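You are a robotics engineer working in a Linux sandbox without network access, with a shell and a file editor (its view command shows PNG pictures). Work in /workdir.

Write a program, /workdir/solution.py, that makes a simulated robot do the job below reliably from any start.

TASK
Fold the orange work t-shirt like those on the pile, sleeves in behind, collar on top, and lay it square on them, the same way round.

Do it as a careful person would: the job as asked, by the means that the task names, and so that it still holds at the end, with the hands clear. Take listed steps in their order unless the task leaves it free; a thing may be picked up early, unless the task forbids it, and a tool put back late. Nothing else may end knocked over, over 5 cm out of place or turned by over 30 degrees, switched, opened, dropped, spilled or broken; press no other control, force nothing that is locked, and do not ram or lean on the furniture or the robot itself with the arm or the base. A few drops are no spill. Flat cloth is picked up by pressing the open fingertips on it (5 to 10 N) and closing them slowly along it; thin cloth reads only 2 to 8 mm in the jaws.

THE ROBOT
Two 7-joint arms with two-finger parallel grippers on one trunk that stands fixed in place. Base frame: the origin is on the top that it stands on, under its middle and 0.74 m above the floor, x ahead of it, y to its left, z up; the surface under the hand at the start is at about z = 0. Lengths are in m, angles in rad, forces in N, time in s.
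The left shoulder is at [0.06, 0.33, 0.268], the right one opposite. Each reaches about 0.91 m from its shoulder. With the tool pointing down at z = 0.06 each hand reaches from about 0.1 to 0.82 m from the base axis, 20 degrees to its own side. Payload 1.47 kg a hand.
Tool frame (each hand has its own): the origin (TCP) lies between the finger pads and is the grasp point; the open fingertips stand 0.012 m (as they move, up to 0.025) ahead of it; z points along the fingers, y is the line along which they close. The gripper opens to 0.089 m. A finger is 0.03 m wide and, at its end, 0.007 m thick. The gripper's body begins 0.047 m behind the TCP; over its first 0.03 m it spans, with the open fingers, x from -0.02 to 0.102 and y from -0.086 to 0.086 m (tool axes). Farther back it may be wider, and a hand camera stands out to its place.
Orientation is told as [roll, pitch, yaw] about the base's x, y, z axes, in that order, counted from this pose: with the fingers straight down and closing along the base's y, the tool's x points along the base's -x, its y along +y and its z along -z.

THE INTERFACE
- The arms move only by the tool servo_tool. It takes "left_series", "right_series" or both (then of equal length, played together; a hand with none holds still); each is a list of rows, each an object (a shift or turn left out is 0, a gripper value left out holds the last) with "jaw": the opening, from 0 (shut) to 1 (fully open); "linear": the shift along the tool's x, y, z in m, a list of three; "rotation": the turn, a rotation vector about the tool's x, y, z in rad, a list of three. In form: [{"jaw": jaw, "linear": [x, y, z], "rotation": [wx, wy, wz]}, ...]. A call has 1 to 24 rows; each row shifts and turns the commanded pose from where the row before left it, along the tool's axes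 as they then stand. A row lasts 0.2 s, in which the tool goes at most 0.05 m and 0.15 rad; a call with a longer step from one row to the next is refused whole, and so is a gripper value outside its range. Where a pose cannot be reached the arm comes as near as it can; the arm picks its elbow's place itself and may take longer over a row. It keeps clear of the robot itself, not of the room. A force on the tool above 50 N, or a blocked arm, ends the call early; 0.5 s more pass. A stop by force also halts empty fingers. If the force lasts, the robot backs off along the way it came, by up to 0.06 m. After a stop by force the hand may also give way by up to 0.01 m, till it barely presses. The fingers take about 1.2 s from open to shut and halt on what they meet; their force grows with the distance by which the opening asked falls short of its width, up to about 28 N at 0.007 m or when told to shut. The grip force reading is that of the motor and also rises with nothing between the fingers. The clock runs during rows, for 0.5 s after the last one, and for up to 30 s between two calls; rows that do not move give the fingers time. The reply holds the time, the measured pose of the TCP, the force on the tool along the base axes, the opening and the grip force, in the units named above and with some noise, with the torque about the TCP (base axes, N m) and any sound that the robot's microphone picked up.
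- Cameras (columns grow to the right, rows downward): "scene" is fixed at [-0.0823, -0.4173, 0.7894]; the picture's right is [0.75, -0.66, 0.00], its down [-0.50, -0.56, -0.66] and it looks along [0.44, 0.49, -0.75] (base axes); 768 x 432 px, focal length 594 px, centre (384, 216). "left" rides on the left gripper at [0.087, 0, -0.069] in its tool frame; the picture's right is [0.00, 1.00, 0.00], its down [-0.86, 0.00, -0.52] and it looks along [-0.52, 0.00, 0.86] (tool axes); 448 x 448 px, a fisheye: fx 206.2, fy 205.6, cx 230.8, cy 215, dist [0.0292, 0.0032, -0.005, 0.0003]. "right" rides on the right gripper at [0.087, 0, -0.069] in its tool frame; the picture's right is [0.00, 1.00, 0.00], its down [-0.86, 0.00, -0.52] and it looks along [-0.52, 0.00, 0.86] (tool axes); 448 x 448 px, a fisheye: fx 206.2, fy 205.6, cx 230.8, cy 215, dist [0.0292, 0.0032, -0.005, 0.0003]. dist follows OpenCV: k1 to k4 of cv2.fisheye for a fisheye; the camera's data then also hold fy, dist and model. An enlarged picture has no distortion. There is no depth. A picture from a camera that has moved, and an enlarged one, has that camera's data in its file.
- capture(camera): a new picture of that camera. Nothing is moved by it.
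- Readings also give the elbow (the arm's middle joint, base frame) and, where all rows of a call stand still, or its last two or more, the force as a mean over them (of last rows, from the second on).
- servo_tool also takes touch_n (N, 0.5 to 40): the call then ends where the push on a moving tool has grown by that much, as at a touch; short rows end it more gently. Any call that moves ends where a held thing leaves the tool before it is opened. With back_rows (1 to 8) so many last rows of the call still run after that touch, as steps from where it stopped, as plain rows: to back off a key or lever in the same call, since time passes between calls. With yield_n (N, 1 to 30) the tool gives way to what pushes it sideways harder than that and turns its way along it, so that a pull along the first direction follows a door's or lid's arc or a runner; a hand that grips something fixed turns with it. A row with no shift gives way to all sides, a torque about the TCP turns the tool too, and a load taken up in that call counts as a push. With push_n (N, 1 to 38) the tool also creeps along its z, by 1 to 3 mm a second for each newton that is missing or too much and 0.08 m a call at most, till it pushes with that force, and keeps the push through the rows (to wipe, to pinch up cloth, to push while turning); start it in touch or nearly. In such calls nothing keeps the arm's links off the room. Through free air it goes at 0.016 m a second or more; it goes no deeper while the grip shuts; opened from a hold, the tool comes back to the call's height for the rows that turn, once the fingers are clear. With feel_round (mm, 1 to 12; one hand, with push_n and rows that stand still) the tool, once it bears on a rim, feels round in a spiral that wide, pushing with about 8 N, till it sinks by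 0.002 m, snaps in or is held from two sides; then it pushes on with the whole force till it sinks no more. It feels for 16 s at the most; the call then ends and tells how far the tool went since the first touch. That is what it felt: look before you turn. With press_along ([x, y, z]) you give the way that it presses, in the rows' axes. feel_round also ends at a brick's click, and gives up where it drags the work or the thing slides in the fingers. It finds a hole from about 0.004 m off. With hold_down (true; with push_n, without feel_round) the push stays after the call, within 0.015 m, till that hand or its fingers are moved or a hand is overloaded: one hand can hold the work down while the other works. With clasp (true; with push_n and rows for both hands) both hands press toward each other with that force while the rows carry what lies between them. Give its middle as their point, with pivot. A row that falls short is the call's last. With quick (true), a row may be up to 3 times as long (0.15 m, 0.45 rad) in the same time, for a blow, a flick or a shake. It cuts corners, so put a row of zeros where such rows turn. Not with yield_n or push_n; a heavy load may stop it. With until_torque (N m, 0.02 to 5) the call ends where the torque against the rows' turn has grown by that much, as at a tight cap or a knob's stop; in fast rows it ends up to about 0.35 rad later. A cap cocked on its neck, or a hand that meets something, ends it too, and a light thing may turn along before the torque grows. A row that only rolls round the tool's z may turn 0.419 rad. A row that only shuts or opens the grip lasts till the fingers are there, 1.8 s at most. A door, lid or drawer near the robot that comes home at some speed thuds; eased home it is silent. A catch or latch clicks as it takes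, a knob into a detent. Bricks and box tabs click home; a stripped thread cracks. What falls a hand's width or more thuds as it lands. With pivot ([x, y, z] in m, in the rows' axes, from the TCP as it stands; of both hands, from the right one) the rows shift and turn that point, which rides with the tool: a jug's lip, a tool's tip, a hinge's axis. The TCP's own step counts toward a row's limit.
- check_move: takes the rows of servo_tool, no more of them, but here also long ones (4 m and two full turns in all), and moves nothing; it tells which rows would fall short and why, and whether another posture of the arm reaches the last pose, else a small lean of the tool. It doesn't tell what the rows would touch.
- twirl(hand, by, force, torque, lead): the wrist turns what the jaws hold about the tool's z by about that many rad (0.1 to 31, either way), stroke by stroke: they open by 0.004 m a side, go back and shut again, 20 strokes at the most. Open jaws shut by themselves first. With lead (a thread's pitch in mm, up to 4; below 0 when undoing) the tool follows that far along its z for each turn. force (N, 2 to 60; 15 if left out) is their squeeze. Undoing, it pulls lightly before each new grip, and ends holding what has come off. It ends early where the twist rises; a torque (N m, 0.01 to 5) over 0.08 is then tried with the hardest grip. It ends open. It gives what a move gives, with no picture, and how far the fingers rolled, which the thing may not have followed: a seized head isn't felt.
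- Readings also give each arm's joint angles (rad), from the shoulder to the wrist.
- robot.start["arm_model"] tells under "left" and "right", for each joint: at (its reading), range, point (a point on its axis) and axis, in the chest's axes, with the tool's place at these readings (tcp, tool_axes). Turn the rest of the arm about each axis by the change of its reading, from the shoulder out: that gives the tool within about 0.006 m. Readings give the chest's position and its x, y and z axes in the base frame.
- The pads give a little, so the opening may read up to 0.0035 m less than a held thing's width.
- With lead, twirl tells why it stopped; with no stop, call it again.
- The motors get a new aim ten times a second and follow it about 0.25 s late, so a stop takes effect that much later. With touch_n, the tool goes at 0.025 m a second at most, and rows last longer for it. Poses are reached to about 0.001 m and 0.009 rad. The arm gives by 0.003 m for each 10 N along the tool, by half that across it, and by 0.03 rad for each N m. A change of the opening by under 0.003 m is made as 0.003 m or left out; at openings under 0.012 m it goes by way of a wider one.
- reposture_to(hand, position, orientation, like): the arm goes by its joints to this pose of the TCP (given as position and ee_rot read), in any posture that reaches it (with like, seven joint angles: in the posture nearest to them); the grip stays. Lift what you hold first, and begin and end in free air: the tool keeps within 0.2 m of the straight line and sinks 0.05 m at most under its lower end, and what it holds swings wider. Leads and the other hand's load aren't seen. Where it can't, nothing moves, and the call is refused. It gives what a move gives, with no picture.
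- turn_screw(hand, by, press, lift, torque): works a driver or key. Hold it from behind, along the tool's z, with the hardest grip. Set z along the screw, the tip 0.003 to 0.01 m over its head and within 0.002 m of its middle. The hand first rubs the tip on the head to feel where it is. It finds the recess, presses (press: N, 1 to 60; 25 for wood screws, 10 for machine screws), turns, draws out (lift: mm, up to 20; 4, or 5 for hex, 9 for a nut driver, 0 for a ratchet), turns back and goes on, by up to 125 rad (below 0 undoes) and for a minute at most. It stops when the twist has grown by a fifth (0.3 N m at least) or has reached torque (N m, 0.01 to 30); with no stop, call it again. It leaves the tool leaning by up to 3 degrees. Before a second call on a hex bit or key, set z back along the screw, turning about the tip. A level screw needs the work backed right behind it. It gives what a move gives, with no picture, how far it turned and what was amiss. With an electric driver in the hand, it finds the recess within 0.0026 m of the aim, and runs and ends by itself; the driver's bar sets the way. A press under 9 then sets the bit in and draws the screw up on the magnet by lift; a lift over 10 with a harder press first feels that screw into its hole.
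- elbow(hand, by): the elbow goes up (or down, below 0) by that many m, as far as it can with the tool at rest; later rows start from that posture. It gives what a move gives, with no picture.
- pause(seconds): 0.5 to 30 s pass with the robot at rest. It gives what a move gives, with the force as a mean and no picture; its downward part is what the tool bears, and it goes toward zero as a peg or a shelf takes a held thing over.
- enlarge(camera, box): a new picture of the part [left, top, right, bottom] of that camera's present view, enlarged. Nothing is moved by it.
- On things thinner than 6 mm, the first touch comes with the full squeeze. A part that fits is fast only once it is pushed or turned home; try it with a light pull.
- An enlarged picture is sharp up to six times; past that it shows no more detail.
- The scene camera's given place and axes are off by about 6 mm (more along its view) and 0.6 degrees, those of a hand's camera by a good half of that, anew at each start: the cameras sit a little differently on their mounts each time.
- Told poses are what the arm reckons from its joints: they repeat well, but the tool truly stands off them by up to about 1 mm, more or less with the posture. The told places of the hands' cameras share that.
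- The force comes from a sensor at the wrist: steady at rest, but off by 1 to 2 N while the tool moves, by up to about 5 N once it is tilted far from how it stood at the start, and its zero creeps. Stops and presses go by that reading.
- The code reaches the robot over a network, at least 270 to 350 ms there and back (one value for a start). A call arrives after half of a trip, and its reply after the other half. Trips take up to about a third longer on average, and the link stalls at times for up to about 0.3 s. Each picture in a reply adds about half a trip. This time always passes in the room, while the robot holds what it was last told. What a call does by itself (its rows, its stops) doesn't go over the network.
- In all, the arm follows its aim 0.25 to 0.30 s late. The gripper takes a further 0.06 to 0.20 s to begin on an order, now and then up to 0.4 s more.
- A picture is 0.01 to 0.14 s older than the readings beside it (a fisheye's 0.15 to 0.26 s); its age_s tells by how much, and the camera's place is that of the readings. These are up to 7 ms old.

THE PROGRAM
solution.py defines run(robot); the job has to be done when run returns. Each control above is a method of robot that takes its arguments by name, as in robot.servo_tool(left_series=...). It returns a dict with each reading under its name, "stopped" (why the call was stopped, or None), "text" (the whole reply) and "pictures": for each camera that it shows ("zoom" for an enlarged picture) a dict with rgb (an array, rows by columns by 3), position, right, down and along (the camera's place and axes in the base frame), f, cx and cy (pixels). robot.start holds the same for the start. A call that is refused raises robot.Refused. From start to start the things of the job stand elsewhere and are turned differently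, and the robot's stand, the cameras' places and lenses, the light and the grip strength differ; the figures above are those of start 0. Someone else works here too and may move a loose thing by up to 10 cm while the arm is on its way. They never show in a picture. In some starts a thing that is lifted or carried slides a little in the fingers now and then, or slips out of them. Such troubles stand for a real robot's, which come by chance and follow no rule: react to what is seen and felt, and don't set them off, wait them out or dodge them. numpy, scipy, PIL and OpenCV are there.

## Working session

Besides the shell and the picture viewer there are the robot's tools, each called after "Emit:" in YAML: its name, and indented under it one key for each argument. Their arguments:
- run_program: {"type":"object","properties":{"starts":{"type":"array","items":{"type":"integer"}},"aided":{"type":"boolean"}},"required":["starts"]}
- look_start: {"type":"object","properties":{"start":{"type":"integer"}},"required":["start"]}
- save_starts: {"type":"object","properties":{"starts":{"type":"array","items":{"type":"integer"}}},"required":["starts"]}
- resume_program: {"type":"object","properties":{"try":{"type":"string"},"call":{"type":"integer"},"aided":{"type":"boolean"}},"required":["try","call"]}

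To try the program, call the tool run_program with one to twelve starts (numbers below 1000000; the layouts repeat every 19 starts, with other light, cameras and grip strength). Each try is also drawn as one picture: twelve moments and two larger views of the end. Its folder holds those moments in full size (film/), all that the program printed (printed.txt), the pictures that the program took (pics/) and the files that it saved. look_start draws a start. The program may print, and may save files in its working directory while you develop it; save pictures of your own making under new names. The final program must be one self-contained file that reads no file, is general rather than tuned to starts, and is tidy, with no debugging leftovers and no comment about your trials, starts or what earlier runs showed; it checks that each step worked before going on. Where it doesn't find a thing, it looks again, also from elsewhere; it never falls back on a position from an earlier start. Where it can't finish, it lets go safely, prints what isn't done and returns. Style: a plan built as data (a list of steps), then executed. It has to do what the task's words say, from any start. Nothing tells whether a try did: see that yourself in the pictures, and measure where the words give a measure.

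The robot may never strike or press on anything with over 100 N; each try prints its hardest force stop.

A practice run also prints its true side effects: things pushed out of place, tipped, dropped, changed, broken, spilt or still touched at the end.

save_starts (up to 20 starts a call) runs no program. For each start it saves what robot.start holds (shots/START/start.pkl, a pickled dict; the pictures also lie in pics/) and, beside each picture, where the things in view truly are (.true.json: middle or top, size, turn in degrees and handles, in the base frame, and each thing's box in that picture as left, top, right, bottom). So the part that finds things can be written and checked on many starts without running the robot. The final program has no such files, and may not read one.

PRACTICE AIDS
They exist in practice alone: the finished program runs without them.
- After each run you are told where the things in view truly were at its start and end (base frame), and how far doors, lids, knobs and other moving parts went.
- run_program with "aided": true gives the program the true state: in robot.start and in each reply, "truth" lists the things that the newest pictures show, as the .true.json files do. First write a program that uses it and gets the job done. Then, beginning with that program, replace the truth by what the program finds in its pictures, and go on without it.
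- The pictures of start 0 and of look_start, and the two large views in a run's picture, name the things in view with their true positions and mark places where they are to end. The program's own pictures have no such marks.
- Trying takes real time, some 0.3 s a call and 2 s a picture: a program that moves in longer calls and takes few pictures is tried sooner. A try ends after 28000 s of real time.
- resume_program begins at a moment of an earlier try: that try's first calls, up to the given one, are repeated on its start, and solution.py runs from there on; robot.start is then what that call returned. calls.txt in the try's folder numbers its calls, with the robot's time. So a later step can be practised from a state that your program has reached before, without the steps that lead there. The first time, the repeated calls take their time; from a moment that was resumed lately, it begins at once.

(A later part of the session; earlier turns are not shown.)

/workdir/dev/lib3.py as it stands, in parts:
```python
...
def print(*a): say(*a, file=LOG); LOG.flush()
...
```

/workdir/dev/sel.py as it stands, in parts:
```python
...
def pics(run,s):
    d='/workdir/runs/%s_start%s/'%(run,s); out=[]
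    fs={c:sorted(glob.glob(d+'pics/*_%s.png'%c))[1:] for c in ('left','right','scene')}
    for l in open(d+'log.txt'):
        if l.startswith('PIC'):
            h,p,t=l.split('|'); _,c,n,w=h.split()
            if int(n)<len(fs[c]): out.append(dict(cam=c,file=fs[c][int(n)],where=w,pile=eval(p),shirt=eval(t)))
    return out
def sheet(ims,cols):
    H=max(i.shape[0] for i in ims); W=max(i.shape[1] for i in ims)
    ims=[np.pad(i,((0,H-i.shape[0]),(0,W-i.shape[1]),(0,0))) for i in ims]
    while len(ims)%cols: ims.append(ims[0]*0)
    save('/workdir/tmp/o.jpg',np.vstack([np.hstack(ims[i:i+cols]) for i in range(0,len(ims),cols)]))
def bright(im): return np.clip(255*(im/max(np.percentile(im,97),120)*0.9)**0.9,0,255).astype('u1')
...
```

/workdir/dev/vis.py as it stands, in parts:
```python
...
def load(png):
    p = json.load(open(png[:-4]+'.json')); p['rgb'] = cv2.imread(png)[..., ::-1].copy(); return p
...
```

```bash
cd /workdir && cat dev/c2_job.py
```

```text
# ---------------------------------------------------------------- the shirt and the pile

COLLAR = 0.245              # from the stripe to the top of the collar
SHIRT_LENGTH = 0.651        # both halves of the folded shirt together
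HEM_WIDTH, CUFF_WIDTH = 0.49, 0.15
PILE_HALF = (0.186, 0.143)
PILE_TOP = 0.039
PILE_STRIPE = -0.08         # from the pile's middle to its stripe
FOLD_Y = 0.28               # where the shirt is folded in half
DOCK = Frame((0.392, -0.16), 0.08)      # where both hands reach the pile
FARTHEST = 0.645            # no part of a hand goes farther toward the wall

T = dict(cuff=0.18, vl=0.168, vr=0.135, twist=0.0, hemx=0.425, tilt=0.12, out=0.185, inn=0.122, sweep=0.7, spine=0.014, path=0, shear=0.005, vend=0.004)


@dataclass
class Grip:
    """A pinch at inset from a point on the cloth's edge.

    With dip, the fingers' side toward that edge stands lower. While they shut, they travel by sweep.
    """
    edge: np.ndarray
    inward: np.ndarray
    yaw: float
    inset: float = 0.016
    gap: float = 0.04
    dip: tuple = PLUMB
    sweep: tuple = (0.0, 0.0)
    seen: bool = True

    def spot(self):
        return self.edge + self.inset * self.inward

    def pose(self, hand, height):
        across = heading(self.yaw)
        lean = (needed_lean(hand, at(self.spot(), 0.02)) @ across) * across + self.dip
        return Pose(at(self.spot() - 0.024 * np.array(self.dip), height), self.yaw, self.gap, lean)


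class Job:
    """What the steps share."""

    def __init__(self, robot):
        self.arms = Arms(robot)
        self.shirt = None
        self.home = self.pile = None
        self.stripe_on_pile = Frame((PILE_STRIPE, 0), 0.0)
        self.stack_top = PILE_TOP - 0.003

    def search(self, hand, views, find, what):
        """Look from one view after another until find sees it."""
        for view in views:
            if view is not None:
                self.arms.move({hand: [view]})
            found = find(self.arms.look(hand))
            if found is not None:
                return found
        raise Trouble(f"{what} was not found")

    def see_shirt(self, near, height):
        views = [None] + [Pose((x, near[1] + dy, z), PI, WIDE) for x, dy, z in ((0.46, 0, 0.48), (0.42, -0.1, 0.48), (0.42, 0.1, 0.48))]
        self.shirt = self.search("left", views, lambda picture: find_front(picture, height, near), "the shirt's front")
        return self.shirt

    def see_stripe(self, near):
        """The front on top of the pile, seen from above a place near the pile's middle."""
        views = [Pose((min(near[0] + 0.08, 0.45) + dx, near[1] + dy, z), PI, WIDE)
                 for dx, dy, z in ((0, 0, 0.44), (-0.04, 0.1, 0.48), (-0.04, -0.1, 0.44))]
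        return self.search("right", views, lambda picture: find_front(picture, self.stack_top, near, 0.28), "the pile")

    def see_pile(self, near):
        front, stripe = self.see_stripe(near), self.stripe_on_pile
        turned = Frame(front.origin, front.angle - stripe.angle)
        self.pile = Frame(turned.world(*-stripe.origin), turned.angle, front.outline)
        return self.pile

    def pinch(self, grips, by_way_of=None):
        """Hover, check the edges from close by, press, shut along the cloth and lift."""
        arms, hands = self.arms, list(grips)
        arms.move({hand: (by_way_of or {}).get(hand, []) + [grips[hand].pose(hand, z) for z in (0.14, 0.09)] for hand in hands})
        for hand, grip in grips.items():
            if grip.seen:
                across_edge = Frame(grip.edge, angle_of(grip.inward))
                share = share_of_cloth(arms.look(hand), across_edge, (-0.025, 0.025), (-0.008, 0.008))
                if not 0.1 < share < 0.9:
                    raise Trouble("the shirt's edge is no longer where it was")
                grip.edge = grip.edge + (0.5 - share) * 0.05 * grip.inward
        free = {hand: arms.push(hand) for hand in hands}
        down = {hand: grips[hand].pose(hand, touch_height(grips[hand].pose(hand, 0))) for hand in hands}
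        arms.move({hand: [down[hand].moved((0, 0, z)) for z in (0.035, 0.018, 0.009, 0.004, 0)] for hand in hands})
        ways = {}
        for hand, grip in grips.items():
            ease = np.clip(0.0003 * (arms.push(hand) - free[hand] - 9), -0.001, 0.005)
            start = down[hand].moved((0, 0, ease))
            ways[hand] = [start.moved(at(share * np.array(grip.sweep), 0), opening=grip.gap * (1 - share)) for share in (0, 0.25, 0.5, 1, 1)]
            ways[hand] += [ways[hand][-1].moved((0, 0, z)) for z in (0.002, 0.012, 0.03)]
        arms.move(ways)
        for hand in hands:
            if not arms.grips_cloth(hand):
                raise Trouble(f"the {hand} hand caught no cloth")
        arms.holding |= set(hands)

    def carrier(self, stretch=0.0):
        """A function that gives both hands' poses for a place of their middle and a turn from now."""
        held = dict(self.arms.pose)
        middle = np.mean([held[hand].point[:2] for hand in HANDS], 0)

        def poses(*stations):
            ways = {}
            for hand, pose in held.items():
                arm = pose.point[:2] - middle
                length = np.linalg.norm(arm) + stretch
                ways[hand] = [Pose(at(np.add(xy, length * heading(angle_of(arm) + turn)), z), pose.yaw + turn) for xy, z, turn in stations]
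            return ways
        return middle, poses

    def shove(self, side, goal):
        """Steer the pile to goal with the open fingers against its side; side is the push's direction on it."""
        pile, arms = self.pile, self.arms
        way, turn = goal.origin - pile.origin, goal.angle - pile.angle
        length = np.linalg.norm(way)
        share = np.linspace(0, 1, int(np.ceil(length / 0.02)) + 1)
        swerve = np.clip(wrap(angle_of(way) - side - pile.angle - turn / 2, 0), -0.5 * length, 0.5 * length)
        yaws = pile.angle + side + turn * share + 6 * share * (1 - share) * swerve
        ahead = heading(yaws).T
        track = np.vstack([(0, 0), np.cumsum((ahead[1:] + ahead[:-1]) / 2 * length * share[1], 0)])
        track = pile.origin + track + share[:, None] * (way - track[-1])
        behind = PILE_HALF[round(side / QUARTER) % 2] + 0.016
        aside = np.clip(-0.016 * turn / length, -0.035, 0.035)

        def pose(n, clear=0.0, z=0.0165):
            return Pose(at(track[n] - (behind + clear) * ahead[n] + aside * left_of(ahead[n]), z), yaws[n], WIDE, 0.16 * ahead[n])

        approach = Pose(at(np.clip(pose(0).point[:2], (0.3, -1), (0.45, 1)), 0.27), (arms.pose["right"].yaw + 2 * yaws[0]) / 3, WIDE)
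        arms.move({"right": [approach, pose(0, 0.018, 0.14), pose(0, 0.018, 0.07)]})
        arms.move({"right": [pose(0, 0.018, 0.022)]}, touch_n=8)
        arms.move({"right": [pose(0, 0.016), pose(0, 0.006)] + [pose(n) for n in range(len(track))] + [pose(-1), pose(-1, 0.012), pose(-1, 0.025)]})
        leave = Pose(at(np.clip(pose(-1).point[:2], (0.3, -1), (0.45, 1)), 0.27), (2 * yaws[-1] + PI) / 3, WIDE)
        arms.move({"right": [pose(-1, 0.025, 0.14), leave]})
        self.see_pile(goal.origin)


# ---------------------------------------------------------------- the steps

def spread_out(job):
    """Take the shirt by one shoulder and by the hem below it, let it hang, and draw it out flat."""
    arms = job.arms
    views = [Pose((0.40, 0.0, 0.42), 3.0, WIDE), Pose((0.44, -0.1, 0.46), PI), Pose((0.42, 0.12, 0.46), 2.6)]
    arms.move({"left": views[:1], "right": [Pose((0.38, -0.52, 0.36), PI, WIDE)]})
    outline, cuff = job.search("left", [None] + views[1:], lambda picture: find_edge(picture, CUFF_WIDTH), "the sleeve")
    edge, inward = edge_at(outline, cuff, T["cuff"])
    yaw = wrap(angle_of(inward), PI + 0.3, PI)
    views = [Pose((0.30, 0.17, 0.36), 2.6), Pose((0.30, 0.08, 0.42), 2.6), Pose((0.34, 0.2, 0.44), 2.3)]
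    arms.move({"left": views[:1]})
    job.pinch({"right": Grip(edge, inward, yaw, inset=0.018)})
    arms.move({"right": [Pose((0.50, -0.19, 0.16), yaw - 0.4), Pose((0.55, -0.16, 0.34), 2.3)]}, step=0.04)

    outline, corner = job.search("left", [None] + views[1:], lambda picture: find_edge(picture, HEM_WIDTH), "the hem")
    flap = next((d for d in np.arange(0.10, 0.2, 0.01) if edge_at(outline, corner, -d)[0][1] > -0.17), 0.2)
    edge, inward = edge_at(outline, corner, -flap)
    job.pinch({"left": Grip(edge, inward, wrap(angle_of(inward), 2.7, PI))})

    dv = T["cuff"] - 0.18
    hem_y, shoulder_y = 0.42, -0.166 - 0.4 * dv
    height, higher = 0.68 - flap, flap - 0.036 - 0.92 * dv

    def both(x, z, lean=None):
        return {"left": [Pose((x, hem_y, z), QUARTER, lean=lean)], "right": [Pose((x, shoulder_y, z + higher), QUARTER, lean=lean)]}

    lifted, ahead, far = both(0.36, height + 0.01), both(0.50, height - 0.07), both(0.595, height - 0.16, (0.45, 0.0))
    arms.move({"left": [Pose((0.30, 0.17, 0.22), 2.0), Pose((0.34, hem_y - 0.07, 0.42), QUARTER)] + lifted["left"],
               "right": [Pose((0.45, -0.18, 0.38), 1.9), Pose((0.36, shoulder_y, 0.5), QUARTER)] + lifted["right"]})
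    arms.move({"left": ahead["left"] + far["left"] + [Pose((0.141 + flap, hem_y, 0.032), QUARTER)],
               "right": ahead["right"] + far["right"] + [Pose((0.167 + 0.92 * dv, shoulder_y, 0.032), QUARTER)]}, step=0.035)
    arms.let_go(HANDS, {"left": [Pose((0.45, 0.25, 0.30), 2.3), Pose((0.44, 0.04, 0.44), PI)],
                        "right": [Pose((0.22, -0.24, 0.16), QUARTER)]})
    job.see_shirt((0.38, 0.02), 0.005)


def fold_in_half(job):
    """Hang the shirt from its shoulders, lay the hem half face down, and bring the collar half over it."""
    arms, shirt = job.arms, job.shirt
    points = shirt.local(shirt.outline)
    grips = {}
    for hand, side, v in (("left", 1, T["vl"]), ("right", -1, T["vr"])):
        near_neck = (np.abs(side * points[:, 1] - 0.08) < 0.065) & (points[:, 0] < COLLAR + 0.05)
        collar_tip = np.argmax(np.where(near_neck, points[:, 0], -1))
        edge, _ = edge_at(shirt.outline, collar_tip, side * 1.09 * (v - 0.07))
        grips[hand] = Grip(edge, -shirt.u, wrap(shirt.angle + PI, QUARTER), inset=0.017 + 0.44 * (T["vl"] - v))
    job.pinch(grips)

    line = arms.pose["left"].point - arms.pose["right"].point
    turn = QUARTER - angle_of(line)
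    middle, poses = job.carrier(max(0.0, (T["vl"] + T["vr"] - 0.012 - np.linalg.norm(line[:2])) / 2))
    y, hanging = FOLD_Y + (T["vl"] - T["vr"]) / 2, 0.635

    def twisted(ways, *shares):
        ways["right"] = [replace(pose, yaw=pose.yaw + share * T["twist"]) for pose, share in zip(ways["right"], shares)]
        return ways

    arms.move(twisted(poses((middle + (0.02, 0.12), 0.25, 0.1), ((0.43, 0.12), 0.48, 0.45 * turn),
                            ((0.50, y - 0.05), hanging + 0.03, 0.83 * turn), ((0.58, y), hanging + 0.03, turn)), 0.6, 0.6, 0.3, 0.3), step=0.04)
    arms.move(twisted(poses(((0.56, y), hanging, turn), ((T["hemx"], y), hanging - 0.04, turn), ((0.19, y), 0.345, turn)), 0.3, 0.5, 1), step=0.035)
    T["peek"](job, "right")
    arms.move(twisted(poses(((0.43, y), 0.11, turn), ((0.51, y), 0.035, turn)), 1, 0.6), step=0.035)
    arms.let_go(HANDS, {"left": [Pose((0.44, FOLD_Y, 0.44), PI)], "right": [Pose((0.42, -0.15, 0.3), PI)]})
    job.see_shirt((0.32, FOLD_Y), 0.01)


def fetch_pile(job):
    """Slide the pile out from beside the right arm's foot, and then along to the dock."""
    job.see_pile(job.see_pile((0.26, -0.62) if job.pile is None else job.pile.origin).origin)
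    job.home = job.home or job.pile
    for _ in range(4):
        pile = job.pile
        if DOCK.origin[1] - pile.origin[1] < 0.03:
            return
        if pile.origin[0] < 0.335:
            angle = np.clip(0, pile.angle - 0.2, pile.angle + 0.2)
            way = heading((pile.angle + angle) / 2)
            job.shove(0, Frame(pile.origin + (0.365 - pile.origin[0]) / way[0] * way, angle))
        else:
            job.shove(QUARTER, DOCK)
    raise Trouble("the pile does not slide as it should")


def fold_onto_pile(job):
    """Hang the shirt from its right fold line, and lower it onto the pile so that both sides turn under."""
    arms, pile = job.arms, job.pile
    shirt = job.see_shirt(job.shirt.origin, 0.01)
    across = np.linspace(-0.1, 0.1, 5)
    slant, spine = np.polyfit(across, [shirt.span(0, v)[0] for v in across], 1)
    hem = 2 * (spine - slant * PILE_HALF[1]) + SHIRT_LENGTH - COLLAR
    corner = max(-PILE_HALF[1], shirt.span(1, spine + 0.02)[0] + 0.015)
    gap = T["out"] - T["inn"]
    yaw = wrap(shirt.angle, PI, PI)
    grips = {"left": Grip(shirt.world(hem - 0.022, -T["out"]), shirt.v, yaw, gap / 2, gap, T["tilt"] * shirt.v, T["sweep"] * gap / 2 * shirt.v, False),
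             "right": Grip(shirt.world(spine + slant * corner, corner), shirt.u, yaw, inset=T["spine"] + 0.009)}
    job.pinch(grips, {"left": [Pose((0.46, FOLD_Y - 0.05, 0.3), PI)], "right": [Pose((0.3, 0.0, 0.26), PI)]})

    turn = pile.angle - shirt.angle
    middle, poses = job.carrier(0.002)
    arms.move(poses((middle + (0, 0.03), 0.12, 0)), step=0.03)
    T["peek"](job)
    u, v = shirt.local(middle) - ((COLLAR + spine) / 2, 0)

    def over(across, height, ahead=T["shear"]):
        return pile.world(u + ahead, across), PILE_TOP + height, turn

    arms.move(poses((middle + (0, 0.06), 0.25, 0), (middle + (0, 0.02), 0.52, 0), over(-0.085, 0.53)), step=0.04)
    T["peek"](job, "scene", "left", "right")
    low = [[over(0.04, 0.12, 0), over(-0.03, 0.06, 0)], [over(0.07, 0.115, 0), over(0.025, 0.06, 0)]][T["path"]]
    arms.move(poses(over(-0.055, 0.50), over(0.055, 0.43), over(0.198, 0.32), low[0]), step=0.033)
    T["peek"](job, "left", "right")
    arms.move(poses(low[1], over(v + T["vend"], 0.039, 0)), step=0.025)
    T["peek"](job, "left", "right")
    arms.let_go(HANDS, {"left": [Pose((0.48, 0.05, 0.3), PI), Pose((0.42, 0.3, 0.36), PI)], "right": [Pose((0.3, -0.3, 0.27), PI)]})
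    job.stack_top = PILE_TOP + 0.014
    front = job.see_stripe(pile.origin)
    job.stripe_on_pile = Frame(pile.local(front.origin), front.angle - pile.angle)
    job.pile = Frame(pile.origin, pile.angle, front.outline)


def return_pile(job):
    """Slide the pile back past the right arm's foot, and then to the place where it stood."""
    home = job.home
    for _ in range(6):
        pile = job.pile
        ahead, aside = pile.local(home.origin)
        if aside < -0.1:
            out = max(0.0, (0.29 - home.origin[0]) / home.u[0])
            job.shove(3 * QUARTER, Frame(home.world(out, 0), min(home.angle, 0.12)))
        elif ahead < -0.012 and pile.origin[0] + PILE_HALF[0] + 0.15 < FARTHEST:
            job.shove(PI, home)
        elif aside > 0.015:
            job.shove(QUARTER, home)
        elif ahead > 0.015:
            job.shove(0, home)
        elif np.hypot(ahead, aside) < 0.035:
            return
        else:
            job.shove(3 * QUARTER, home)
    raise Trouble("the pile does not slide as it should")


PLAN = [
    ("spread the shirt out", spread_out),
    ("fold it in half", fold_in_half),
    ("slide the pile over", fetch_pile),
    ("fold the sides in, onto the pile", fold_onto_pile),
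    ("slide the pile back", return_pile),
]


def run(robot):
    job = Job(robot)
    for name, step in PLAN:
        try:
            step(job)
        except Trouble as trouble:
            print(f"Not done: {name} ({trouble})")
            return
```

```bash
cd /workdir && cat dev/dbg.py dev/v16.py dev/build.sh dev/sel.py dev/mock2.py
```

```text
# ================= practice wrapper (not part of the final program)
import time, inspect
LOG = open("log.txt", "w")
def log(*a): print(*a, file=LOG); LOG.flush()
def r3(a): return np.round(np.asarray(a, float), 3).tolist()
class Spy:
    def __init__(s, robot): s.robot, s.start, s.Refused, s.t = robot, robot.start, robot.Refused, time.time(); s.n = {}
    def where(s):
        fs = [f for f in inspect.stack()[2:] if f.function not in ("play", "move", "look", "run", "_run", "<lambda>", "search")]
        return "/".join("%s:%d" % (f.function, f.lineno) for f in fs[:2] if "solution" in f.filename or True)
    def servo_tool(s, **k):
        r = s.robot.servo_tool(**k)
        log("==", s.where(), "t=%.1f real %.0f" % (r["time"], time.time() - s.t), ("STOPPED " + r["stopped"]) if r["stopped"] else "")
        for h in HANDS:
            if h + "_series" in k: log("   ", h[0], r[h + "_position"], "F", r[h + "_force"], "M", r[h + "_wrist_torque"], "w", r[h + "_width"], r[h + "_grip_force"], "q", np.round(r[h + "_joint angles"], 2).tolist())
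        for l in r["text"].split("\n"):
            if "short" in l or "sound" in l: log("NOTE", l)
        return r
    def capture(s, camera):
        r = s.robot.capture(camera=camera); s.n[camera] = s.n.get(camera, -1) + 1
        T_ = r.get("truth", [])
        log("PIC", camera, s.n[camera], s.where(), "|", [(t["centre"], t["yaw"] + 90) for t in T_ if "folded" in t["name"]], "|", [(t["own_corners"], t["neck"], t["top_z"]) for t in T_ if "own_corners" in t])
        return r
    def __getattr__(s, n): return getattr(s.robot, n)
def _wrap(name):
    f = getattr(Job, name)
    def g(self, *a, **k):
        r = f(self, *a, **k); L = r.local(r.outline)
        log("SEEN", name, r3(r.origin), "%.1f deg" % np.degrees(r.angle), "box", r3(L.min(0)), r3(L.max(0))); return r
    setattr(Job, name, g)
_wrap("see_shirt"); _wrap("see_pile")
_pinch = Job.pinch
def _p(self, grips, *a, **k):
    e = {h: g.edge.copy() for h, g in grips.items()}
    try: return _pinch(self, grips, *a, **k)
    finally: log("PINCH", {h: (r3(g.spot()), "fix %.3f" % ((g.edge - e[h]) @ g.inward), self.shirt and r3(self.shirt.local(g.spot()))) for h, g in grips.items()})
Job.pinch = _p
def _peek(job, *cams):
    for c in cams or ("left", "right"): job.arms.robot.capture(camera=c)
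T["peek"] = _peek
_run = run
def run(robot):
    k = np.array(list(robot.start["left_position"][:2]) + list(robot.start["right_position"][:2]))
    v = KEYS[min(KEYS, key=lambda q: np.abs(k - q).sum())]
    T.update(VARIANTS[v % len(VARIANTS)]); print("variant", v, VARIANTS[v % len(VARIANTS)])
    _run(Spy(robot))
VARIANTS = [
 dict(vr=0.135, twist=0.8, path=0),
 dict(vr=0.135, twist=0.8, path=1, spine=0.005),
 dict(vr=0.135, twist=1.4, path=1),
 dict(vr=0.135, twist=1.4, path=0, spine=0.005),
 dict(vr=0.152, twist=1.1, path=0, out=0.192),
 dict(vr=0.152, twist=1.1, path=1, spine=0.005, out=0.192),
 dict(cuff=0.215, vr=0.135, twist=0.0, path=1),
 dict(cuff=0.215, vr=0.135, twist=0.0, path=0, spine=0.005),
 dict(cuff=0.215, vr=0.135, twist=0.8, path=0),
 dict(cuff=0.215, vr=0.135, twist=0.8, path=1, spine=0.005),
 dict(cuff=0.215, vr=0.152, twist=0.8, path=1, out=0.192),
 dict(cuff=0.20, vr=0.152, twist=0.8, path=0, spine=0.005, out=0.192),
]
#!/bin/bash
# build.sh variants.py starts...
cd /workdir; v=$1; shift
(cat dev/c1_base.py dev/c2_job.py dev/dbg.py; python3 dev/keys.py "$@" | head -1; cat dev/$v) > solution.py
import sys, glob, re; sys.path.insert(0,'/workdir/dev')
from vis import *
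from tpl import patch
def pics(run,s):
    d='/workdir/runs/%s_start%s/'%(run,s); out=[]
    fs={c:sorted(glob.glob(d+'pics/*_%s.png'%c))[1:] for c in ('left','right','scene')}
    for l in open(d+'log.txt'):
        if l.startswith('PIC'):
            h,p,t=l.split('|'); _,c,n,w=h.split()
            if int(n)<len(fs[c]): out.append(dict(cam=c,file=fs[c][int(n)],where=w,pile=eval(p),shirt=eval(t)))
    return out
def sheet(ims,cols):
    H=max(i.shape[0] for i in ims); W=max(i.shape[1] for i in ims)
    ims=[np.pad(i,((0,H-i.shape[0]),(0,W-i.shape[1]),(0,0))) for i in ims]
    while len(ims)%cols: ims.append(ims[0]*0)
    save('/workdir/tmp/o.jpg',np.vstack([np.hstack(ims[i:i+cols]) for i in range(0,len(ims),cols)]))
def bright(im): return np.clip(255*(im/max(np.percentile(im,97),120)*0.9)**0.9,0,255).astype('u1')
if __name__=='__main__':
    # sel.py mode run cols cam pattern index starts...   mode: raw | pile | top:x0,x1,y0,y1,res
    mode,run,cols,cam,pat,idx=sys.argv[1:7]; ims=[]
    for s in sys.argv[7:]:
        P=[p for p in pics(run,s) if p['cam'] in cam.split(',') and re.search(pat,p['where'])]
        for i in eval(idx+','):
            if not -len(P)<=i<len(P): continue
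            p=P[i]; pic=load(p['file'])
            if mode=='raw': im=pic['rgb']
            elif mode=='pile':
                if not p['pile']: continue
                c,a=max(p['pile'],key=lambda t:t[0][2]); im=patch(pic,c,np.radians(a),0.05,0.26,0.21,0.0011)
            else:
                x0,x1,y0,y1,res=eval(mode[4:]); im=grid(ortho(pic,0.005,x0,x1,y0,y1,res),x1,y1,res)
            im=np.ascontiguousarray(bright(im))
            cv2.putText(im,'%s:%s'%(s,p['file'].split('/')[-1][:-4]),(30,30),0,0.6,(255,255,255),2); ims.append(im)
    sheet(ims,int(cols))
import sys,os,pickle,glob,time,importlib.util,numpy as np
sys.path.insert(0,'/workdir/dev'); os.chdir('/workdir/tmp')
import kin, vis
from scipy.spatial.transform import Rotation as Rot
class Refused(Exception): pass
class Mock:
    Refused=Refused
    def __init__(s,n,pics):
        s.start=pickle.load(open('/workdir/shots/%d/start.pkl'%n,'rb')); s.r=dict(s.start); s.pics=list(pics); s.t=0
        s.P={h:(np.array(s.r[h+'_position']),Rot.from_euler('xyz',s.r[h+'_ee_rot']).as_matrix()@kin.DOWN) for h in ('left','right')}; s.calls=0; s.trace=[]
    def reply(s):
        r=dict(s.r); r['time']=s.t; r['text']=''; r['stopped']=None; r.pop('truth',None)
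        for h,(p,R) in s.P.items(): r[h+'_position']=p.round(4).tolist(); r[h+'_ee_rot']=Rot.from_matrix(R@kin.DOWN).as_euler('xyz').tolist()
        return r
    def servo_tool(s,left_series=None,right_series=None,**kw):
        n=0
        if left_series and right_series: assert len(left_series)==len(right_series)
        for i in range(len(left_series or right_series)):
          for h,rows in (('left',left_series),('right',right_series)):
            if not rows: continue
            assert 1<=len(rows)<=24; n=len(rows); w=rows[i]
            p,R=s.P[h]; l=np.array(w.get('linear',(0,0,0))); v=np.array(w.get('rotation',(0,0,0)))
            assert np.linalg.norm(l)<=0.05 and np.linalg.norm(v)<=0.15,(l,v)
            s.P[h]=(p+R@l,R@Rot.from_rotvec(v).as_matrix())
            if 'jaw' in w:
                assert 0<=w['jaw']<=1
                s.r[h+'_width']=max(w['jaw']*0.0887,0.0035); s.r[h+'_grip_force']=28 if w['jaw']==0 else 0
          s.trace.append((s.calls,dict(s.P)))
        s.t+=0.2*n+0.85; s.calls+=1; return s.reply()
    def capture(s,camera):
        r=s.reply(); s.t+=0.5
        import inspect
        if camera=='scene' or any(f.function=='_peek' for f in inspect.stack()): r['pictures']={camera:s.start['pictures'][camera]}; return r
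        r['pictures']={camera:vis.load(s.pics.pop(0))}
        return r
    def pause(s,**k): return s.reply()
def solution():
    sp=importlib.util.spec_from_file_location('sol','/workdir/solution.py'); m=importlib.util.module_from_spec(sp); sys.modules['sol']=m; sp.loader.exec_module(m); return m
def reach(m,start,verbose=True):
    arms={h:kin.Arm(h,start) for h in ('left','right')}; q={h:np.array(start[h+'_joint angles']) for h in arms}; bad={}
    for c,P in m.trace:
        for h,(p,R) in P.items():
            q[h],e=arms[h].ik(p,R,q[h])
            far=max((p+R@np.array(o))[0] for o in [(0.125,0,-0.07),(0,0.086,-0.06),(0,-0.086,-0.06),(0.102,0.03,-0.05),(0.102,-0.03,-0.05)])
            if e>0.003 or far>0.648 or abs(q[h][6])>5.9: bad.setdefault((c,h),[]).append((p.round(2).tolist(),round(e,3),round(far,3),round(q[h][6],1)))
    for k,v in bad.items(): print('  REACH',k,len(v),max(v,key=lambda t:t[1]+t[2]))
if __name__=='__main__':
    n=int(sys.argv[1]); d='/workdir/runs/014_start%d/pics/'%n
    L=sorted(glob.glob(d+'*_left.png'))[1:]; R=sorted(glob.glob(d+'*_right.png'))[1:]
    seq=[L[0],L[0],L[1],L[2],L[3],L[3],L[3],L[5],R[0],R[0],R[2],R[3],L[5],L[5]]+R[4:]+R[-1:]*6
    m=Mock(n,seq); sol=solution()
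    if len(sys.argv)>2: sol.KEYS={(0,0,0,0):int(sys.argv[2])}
    else: sol.KEYS={(0,0,0,0):0}
    t=time.process_time(); sol.run(m); print('calls',m.calls,'time',m.t,'cpu',time.process_time()-t); reach(m,m.start)
```

```bash
cd /workdir && ls runs | tail -14 && ls runs/016_start0 && python3 dev/sel.py pile 016 4 right 'see_stripe.*fold_onto_pile' -1 $(ls runs | grep ^016_start | grep -v png | grep -v jpg | sed 's/016_start//') && cat dev/keys.py dev/tpl.py dev/vis.py && cat runs/016_start0/printed.txt
```

```text
015_start7
015_start9
016_start0
016_start1
016_start12
016_start14
016_start15
016_start17
016_start18
016_start2
016_start3
016_start6
016_start7
016_start9
calls.txt
film
film.png
log.txt
pics
printed.txt
solution.py
import pickle,sys
d={}
for v,n in enumerate(sys.argv[1:]):
    s=pickle.load(open('/workdir/shots/%s/start.pkl'%n,'rb')); d[tuple(s['left_position'][:2]+s['right_position'][:2])]=v
assert len(d)==len(sys.argv)-1
print('KEYS =',d)
print('def variant(robot):\n    k = np.array(list(robot.start["left_position"][:2]) + list(robot.start["right_position"][:2]))\n    return KEYS[min(KEYS, key=lambda q: np.abs(k - q).sum())]')
import sys; sys.path.insert(0,'/workdir/dev')
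from vis import *
def patch(pic,c,yaw,z,hu=0.22,hv=0.19,res=0.0006):
    u=np.arange(hu,-hu,-res); v=np.arange(hv,-hv,-res); U,V=np.meshgrid(u,v,indexing='ij')
    X=c[0]+U*np.cos(yaw)-V*np.sin(yaw); Y=c[1]+U*np.sin(yaw)+V*np.cos(yaw)
    a,b,ok=project(pic,np.stack([X,Y,X*0+z],-1)); a[~ok]=-10
    im=cv2.remap(pic['rgb'],a.astype('f4'),b.astype('f4'),cv2.INTER_CUBIC)
    im=(255*(im/235.)**0.8).clip(0,255).astype('u1')
    for uu in np.arange(-0.5,0.51,0.05):
        for vv in np.arange(-0.2,0.21,0.05):
            cv2.drawMarker(im,(int((hv-vv)/res),int((hu-uu)/res)),(0,255,255),0,5)
    p=lambda uu,vv:(int((hv-vv)/res),int((hu-uu)/res))
    cv2.rectangle(im,p(0.186,0.143),p(-0.186,-0.143),(0,0,255),1)
    return im
if __name__=='__main__':
    a=patch(load('runs/008_start16/pics/004_right.png'),(0.312,-0.628),np.radians(8),0.039)
    b=patch(load('runs/005_start17/pics/004_right.png'),(0.27,-0.658),np.radians(23),0.039)
    c=patch(load('runs/009_start16/pics/032_right.png'),(0.42,-0.05),np.radians(-90),0.005)
    save('tmp/o.jpg',np.hstack([a,b,c]))
import numpy as np, cv2, json, pickle
def project(pic, P):
    d = P - np.asarray(pic['position'])
    x, y, z = d @ np.asarray(pic['right']), d @ np.asarray(pic['down']), d @ np.asarray(pic['along'])
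    fy = pic.get('fy', pic['f'])
    if pic.get('model') == 'fisheye':
        r = np.hypot(x, y) + 1e-12
        t = np.arctan2(r, z); k = pic['dist']
        td = t * (1 + k[0]*t**2 + k[1]*t**4 + k[2]*t**6 + k[3]*t**8)
        u, v = pic['cx'] + pic['f']*td*x/r, pic['cy'] + fy*td*y/r
        ok = t < 1.25
    else:
        zz = np.maximum(z, 1e-6)
        u, v = pic['cx'] + pic['f']*x/zz, pic['cy'] + fy*y/zz
        ok = z > 0
    return u, v, ok
def ortho(pic, z=0.0, x0=-0.2, x1=0.9, y0=-1.1, y1=0.8, res=0.002):
    xs = np.arange(x1, x0, -res); ys = np.arange(y1, y0, -res)
    X, Y = np.meshgrid(xs, ys, indexing='ij')
    u, v, ok = project(pic, np.stack([X, Y, np.full_like(X, z)], -1))
    u[~ok] = -10
    return cv2.remap(pic['rgb'], u.astype('f4'), v.astype('f4'), cv2.INTER_CUBIC)
def grid(im, x1=0.9, y1=0.8, res=0.002, step=0.1):
    im = im.copy(); h, w = im.shape[:2]
    for x in np.arange(-1, 1.5, step):
        r = int(round((x1-x)/res))
        if 0 <= r < h:
            cv2.putText(im, '%.1f'%x, (0, r), 0, 0.4, (255,255,0), 1)
            for y in np.arange(-1.5, 1.5, step):
                c = int(round((y1-y)/res)); cv2.drawMarker(im, (c, r), (0,255,255), 0, 5)
    for y in np.arange(-1.5, 1.5, step):
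        cv2.putText(im, '%.1f'%y, (int(round((y1-y)/res))-10, 12), 0, 0.4, (255,255,0), 1)
    return im
def load(png):
    p = json.load(open(png[:-4]+'.json')); p['rgb'] = cv2.imread(png)[..., ::-1].copy(); return p
def save(name, im): cv2.imwrite(name, im[..., ::-1] if im.ndim == 3 else im)
variant 9 {'cuff': 0.215, 'vr': 0.135, 'twist': 0.8, 'path': 1, 'spine': 0.005}
```

View /workdir/tmp/o.jpg

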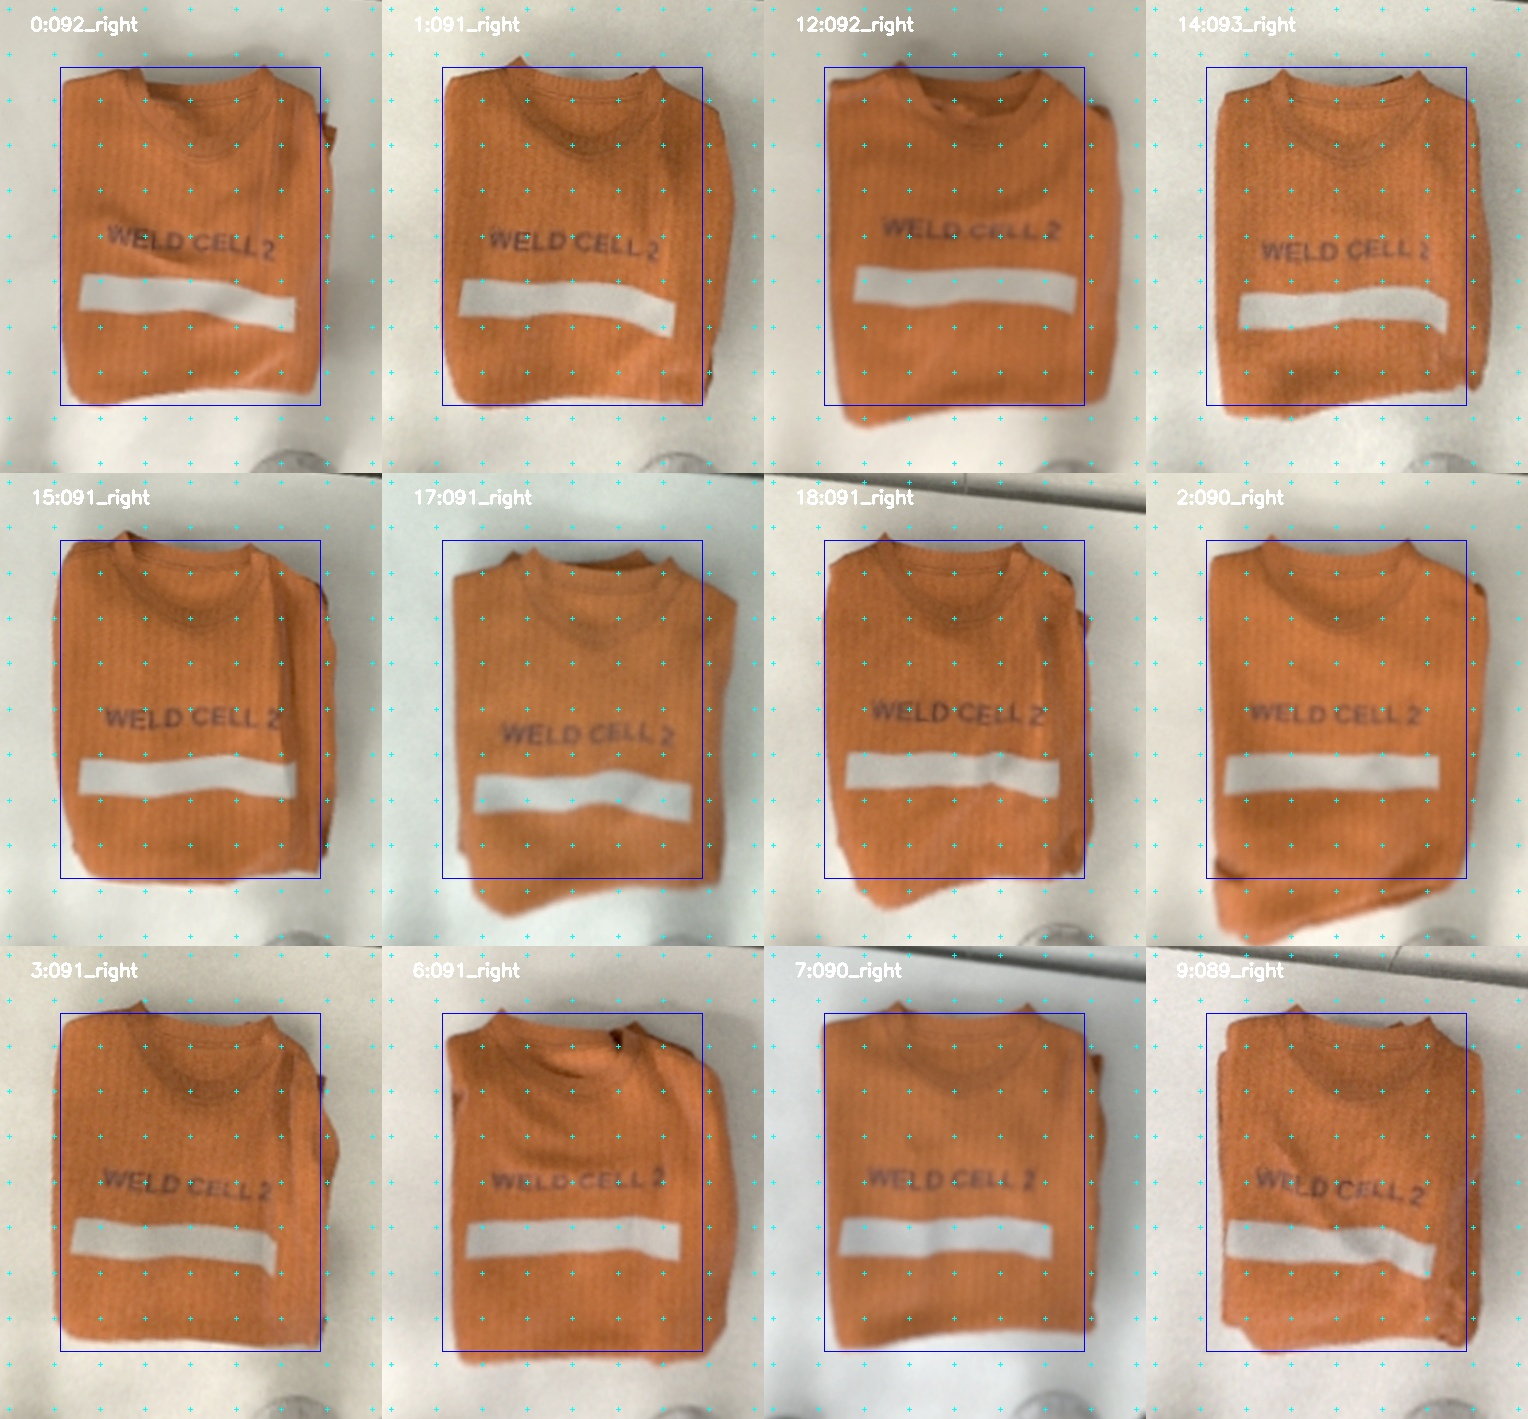

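```bash
cd /workdir && cat runs/016_start17/log.txt | cut -c1-330 | grep -v '^    ' | tail -60; python3 - <<'E'
import json,glob
f=sorted(glob.glob('/workdir/shots/0/pics/*true.json'))[0]
print(open(f).read()[:3000])
E
nproc; free -g
```

```text
SEEN see_shirt [0.318, 0.28] 1.2 deg box [-0.106, -0.249] [0.254, 0.25]
== see_stripe:387/see_pile:390 t=97.1 real 1412 
PIC right 3 see_stripe:387/see_pile:390 | [([0.27, -0.658, 0.029], 23.0), ([0.269, -0.66, 0.009], 20.0)] | [([[0.501, 0.536, 0.002], [0.532, 0.09, 0.002], [0.328, 0.142, 0.006], [0.346, 0.449, 0.014]], [0.548, 0.267, 0.002], 0.039)]
SEEN see_pile [0.267, -0.66] 22.7 deg box [-0.171, -0.138] [0.178, 0.137]
== see_stripe:387/see_pile:390 t=98.8 real 1416 
PIC right 4 see_stripe:387/see_pile:390 | [([0.27, -0.658, 0.029], 23.0), ([0.269, -0.66, 0.009], 20.0)] | [([[0.501, 0.536, 0.002], [0.532, 0.09, 0.002], [0.328, 0.142, 0.006], [0.346, 0.449, 0.014]], [0.548, 0.267, 0.002], 0.039)]
SEEN see_pile [0.267, -0.66] 22.7 deg box [-0.171, -0.138] [0.178, 0.136]
== shove:453/fetch_pile:539 t=104.9 real 1423 
== shove:454/fetch_pile:539 t=108.6 real 1428 
== shove:455/fetch_pile:539 t=112.0 real 1433 
== shove:457/fetch_pile:539 t=115.9 real 1437 
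== see_stripe:387/see_pile:390 t=119.7 real 1442 
PIC right 5 see_stripe:387/see_pile:390 | [([0.364, -0.63, 0.029], 13.0), ([0.366, -0.621, 0.009], 10.0)] | [([[0.501, 0.536, 0.002], [0.532, 0.09, 0.002], [0.328, 0.142, 0.006], [0.346, 0.449, 0.014]], [0.548, 0.267, 0.002], 0.039)]
SEEN see_pile [0.361, -0.632] 12.8 deg box [-0.17, -0.137] [0.179, 0.137]
== shove:453/fetch_pile:541 t=124.6 real 1449 
== shove:454/fetch_pile:541 t=127.5 real 1452 
== shove:455/fetch_pile:541 t=131.4 real 1460 
== shove:455/fetch_pile:541 t=135.3 real 1467 
== shove:457/fetch_pile:541 t=137.7 real 1471 
== see_stripe:387/see_pile:390 t=140.2 real 1473 
PIC right 6 see_stripe:387/see_pile:390 | [([0.394, -0.164, 0.029], 6.0), ([0.398, -0.156, 0.009], 5.0)] | [([[0.501, 0.536, 0.002], [0.532, 0.09, 0.002], [0.328, 0.142, 0.006], [0.346, 0.449, 0.014]], [0.548, 0.267, 0.002], 0.039)]
SEEN see_pile [0.391, -0.166] 6.1 deg box [-0.171, -0.138] [0.178, 0.137]
PIC left 6 see_shirt:380/g:650 | [([0.394, -0.164, 0.029], 6.0), ([0.398, -0.156, 0.009], 5.0)] | [([[0.501, 0.536, 0.002], [0.532, 0.09, 0.002], [0.328, 0.142, 0.006], [0.346, 0.449, 0.014]], [0.548, 0.267, 0.002], 0.039)]
SEEN see_shirt [0.318, 0.28] 1.2 deg box [-0.105, -0.25] [0.254, 0.25]
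== pinch:398/_p:657 t=145.3 real 1481 
PIC right 7 pinch:402/_p:657 | [([0.394, -0.164, 0.029], 6.0), ([0.398, -0.156, 0.009], 5.0)] | [([[0.501, 0.536, 0.002], [0.532, 0.09, 0.002], [0.328, 0.142, 0.006], [0.346, 0.449, 0.014]], [0.548, 0.267, 0.002], 0.039)]
== pinch:408/_p:657 t=147.8 real 1501 
== pinch:415/_p:657 t=150.5 real 1551 
PINCH {'left': ([0.514, 0.127], 'fix 0.000', [0.193, -0.157]), 'right': ([0.224, 0.135], 'fix -0.015', [-0.097, -0.143])}
== fold_onto_pile:561/<module>:74 t=152.0 real 1579 
PIC left 7 _peek:661/fold_onto_pile:562 | [([0.394, -0.164, 0.029], 6.0), ([0.398, -0.156, 0.009], 5.0)] | [([[0.493, 0.532, 0.002], [0.521, 0.165, 0.075], [0.323, 0.181, 0.074], [0.338, 0.442, 0.014]], [0.546, 0.266, 0.017], 0.134)]
PIC right 8 _peek:661/fold_onto_pile:562 | [([0.394, -0.164, 0.029], 6.0), ([0.398, -0.156, 0.009], 5.0)] | [([[0.493, 0.532, 0.002], [0.521, 0.165, 0.075], [0.323, 0.182, 0.074], [0.338, 0.442, 0.014]], [0.546, 0.266, 0.018], 0.134)]
== fold_onto_pile:568/<module>:74 t=158.7 real 1717 
PIC scene 0 _peek:661/fold_onto_pile:569 | [] | [([[0.505, -0.283, 0.162], [0.547, -0.269, 0.554], [0.345, -0.259, 0.53], [0.467, -0.199, 0.076]], [0.57, -0.241, 0.44], 0.577)]
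PIC left 8 _peek:661/fold_onto_pile:569 | [] | [([[0.504, -0.34, 0.171], [0.547, -0.269, 0.554], [0.345, -0.259, 0.53], [0.471, -0.26, 0.073]], [0.572, -0.248, 0.44], 0.577)]
PIC right 9 _peek:661/fold_onto_pile:569 | [] | [([[0.505, -0.32, 0.167], [0.547, -0.269, 0.554], [0.345, -0.259, 0.53], [0.47, -0.247, 0.074]], [0.572, -0.245, 0.44], 0.577)]
== fold_onto_pile:571/<module>:74 t=166.0 real 1859 
PIC left 9 _peek:661/fold_onto_pile:572 | [([0.394, -0.164, 0.029], 6.0), ([0.398, -0.156, 0.009], 5.0)] | [([[0.465, -0.128, 0.071], [0.516, -0.113, 0.11], [0.316, -0.119, 0.111], [0.439, -0.215, 0.04]], [0.536, -0.059, 0.041], 0.175)]
PIC right 10 _peek:661/fold_onto_pile:572 | [([0.394, -0.164, 0.029], 6.0), ([0.398, -0.156, 0.009], 5.0)] | [([[0.465, -0.128, 0.071], [0.516, -0.113, 0.109], [0.316, -0.119, 0.111], [0.439, -0.215, 0.04]], [0.536, -0.059, 0.041], 0.175)]
== fold_onto_pile:573/<module>:74 t=170.6 real 1972 
PIC left 10 _peek:661/fold_onto_pile:574 | [([0.394, -0.164, 0.029], 6.0), ([0.398, -0.156, 0.009], 5.0)] | [([[0.472, -0.17, 0.042], [0.538, -0.278, 0.042], [0.333, -0.295, 0.061], [0.44, -0.216, 0.04]], [0.55, -0.176, 0.041], 0.091)]
PIC right 11 _peek:661/fold_onto_pile:574 | [([0.394, -0.164, 0.029], 6.0), ([0.398, -0.156, 0.009], 5.0)] | [([[0.472, -0.17, 0.042], [0.538, -0.278, 0.042], [0.333, -0.295, 0.061], [0.44, -0.216, 0.04]], [0.55, -0.176, 0.041], 0.091)]
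== let_go:316/fold_onto_pile:575 t=177.6 real 2068 
== see_stripe:387/fold_onto_pile:577 t=180.5 real 2071 
PIC right 12 see_stripe:387/fold_onto_pile:577 | [([0.394, -0.164, 0.029], 6.0), ([0.398, -0.156, 0.009], 5.0)] | [([[0.471, -0.17, 0.041], [0.535, -0.276, 0.041], [0.334, -0.295, 0.059], [0.44, -0.216, 0.04]], [0.55, -0.176, 0.041], 0.088)]
== shove:453/return_pile:590 t=185.0 real 2078 
== shove:454/return_pile:590 t=188.7 real 2082 
== shove:455/return_pile:590 t=192.9 real 2187 
== shove:455/return_pile:590 t=196.8 real 2291 
== shove:457/return_pile:590 t=199.3 real 2294 
== see_stripe:387/see_pile:390 t=202.7 real 2298 
PIC right 13 see_stripe:387/see_pile:390 | [([0.307, -0.646, 0.029], 7.0), ([0.311, -0.641, 0.009], 6.0)] | [([[0.384, -0.65, 0.041], [0.449, -0.756, 0.041], [0.25, -0.779, 0.058], [0.354, -0.697, 0.04]], [0.464, -0.653, 0.041], 0.088)]
SEEN see_pile [0.305, -0.647] 7.4 deg box [-0.219, -0.175] [0.178, 0.13]
== shove:453/return_pile:592 t=206.4 real 2305 
== shove:454/return_pile:592 t=209.3 real 2308 
== shove:455/return_pile:592 t=212.0 real 2339 
== shove:457/return_pile:592 t=214.9 real 2343 
== see_stripe:387/see_pile:390 t=217.0 real 2347 
PIC right 14 see_stripe:387/see_pile:390 | [([0.265, -0.653, 0.029], 19.0), ([0.274, -0.655, 0.009], 15.0)] | [([[0.341, -0.643, 0.041], [0.425, -0.734, 0.041], [0.234, -0.796, 0.057], [0.32, -0.694, 0.04]], [0.42, -0.63, 0.041], 0.088)]
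SEEN see_pile [0.261, -0.654] 18.7 deg box [-0.219, -0.178] [0.18, 0.128]
{"time_s": 0.0, "things": [{"name": "orange work t-shirt", "centre": [0.244, -0.136, 0.017], "corners": [[0.017, -0.131, 0.002], [0.437, -0.352, 0.002], [0.412, 0.103, 0.002], [0.156, 0.042, 0.005]], "top_z": 0.075, "own_corners": [[0.412, 0.103, 0.002], [0.017, -0.131, 0.002], [0.442, -0.325, 0.002], [0.253, -0.057, 0.07]], "lies_open": 0.35, "neck": [0.286, -0.182, 0.04], "box": [12, -25, 277, 172]}]}
2
               total        used        free      shared  buff/cache   available
Mem:               3           0           3           0           0           3
Swap:              0           0           0
```

```bash
cd /workdir && python3 - <<'E'
import sys; sys.path.insert(0,'dev')
from sel import *
ims=[]
for s in (17,18,12,14,1,3,15,7):
    P=[p for p in pics('016',s) if p['cam']=='scene']
    im=load(P[0]['file'])['rgb']; im=np.ascontiguousarray(bright(im)); cv2.putText(im,str(s),(30,30),0,1,(255,255,255),2); ims.append(im)
sheet(ims,2)
E
```

```text
(no output)
```

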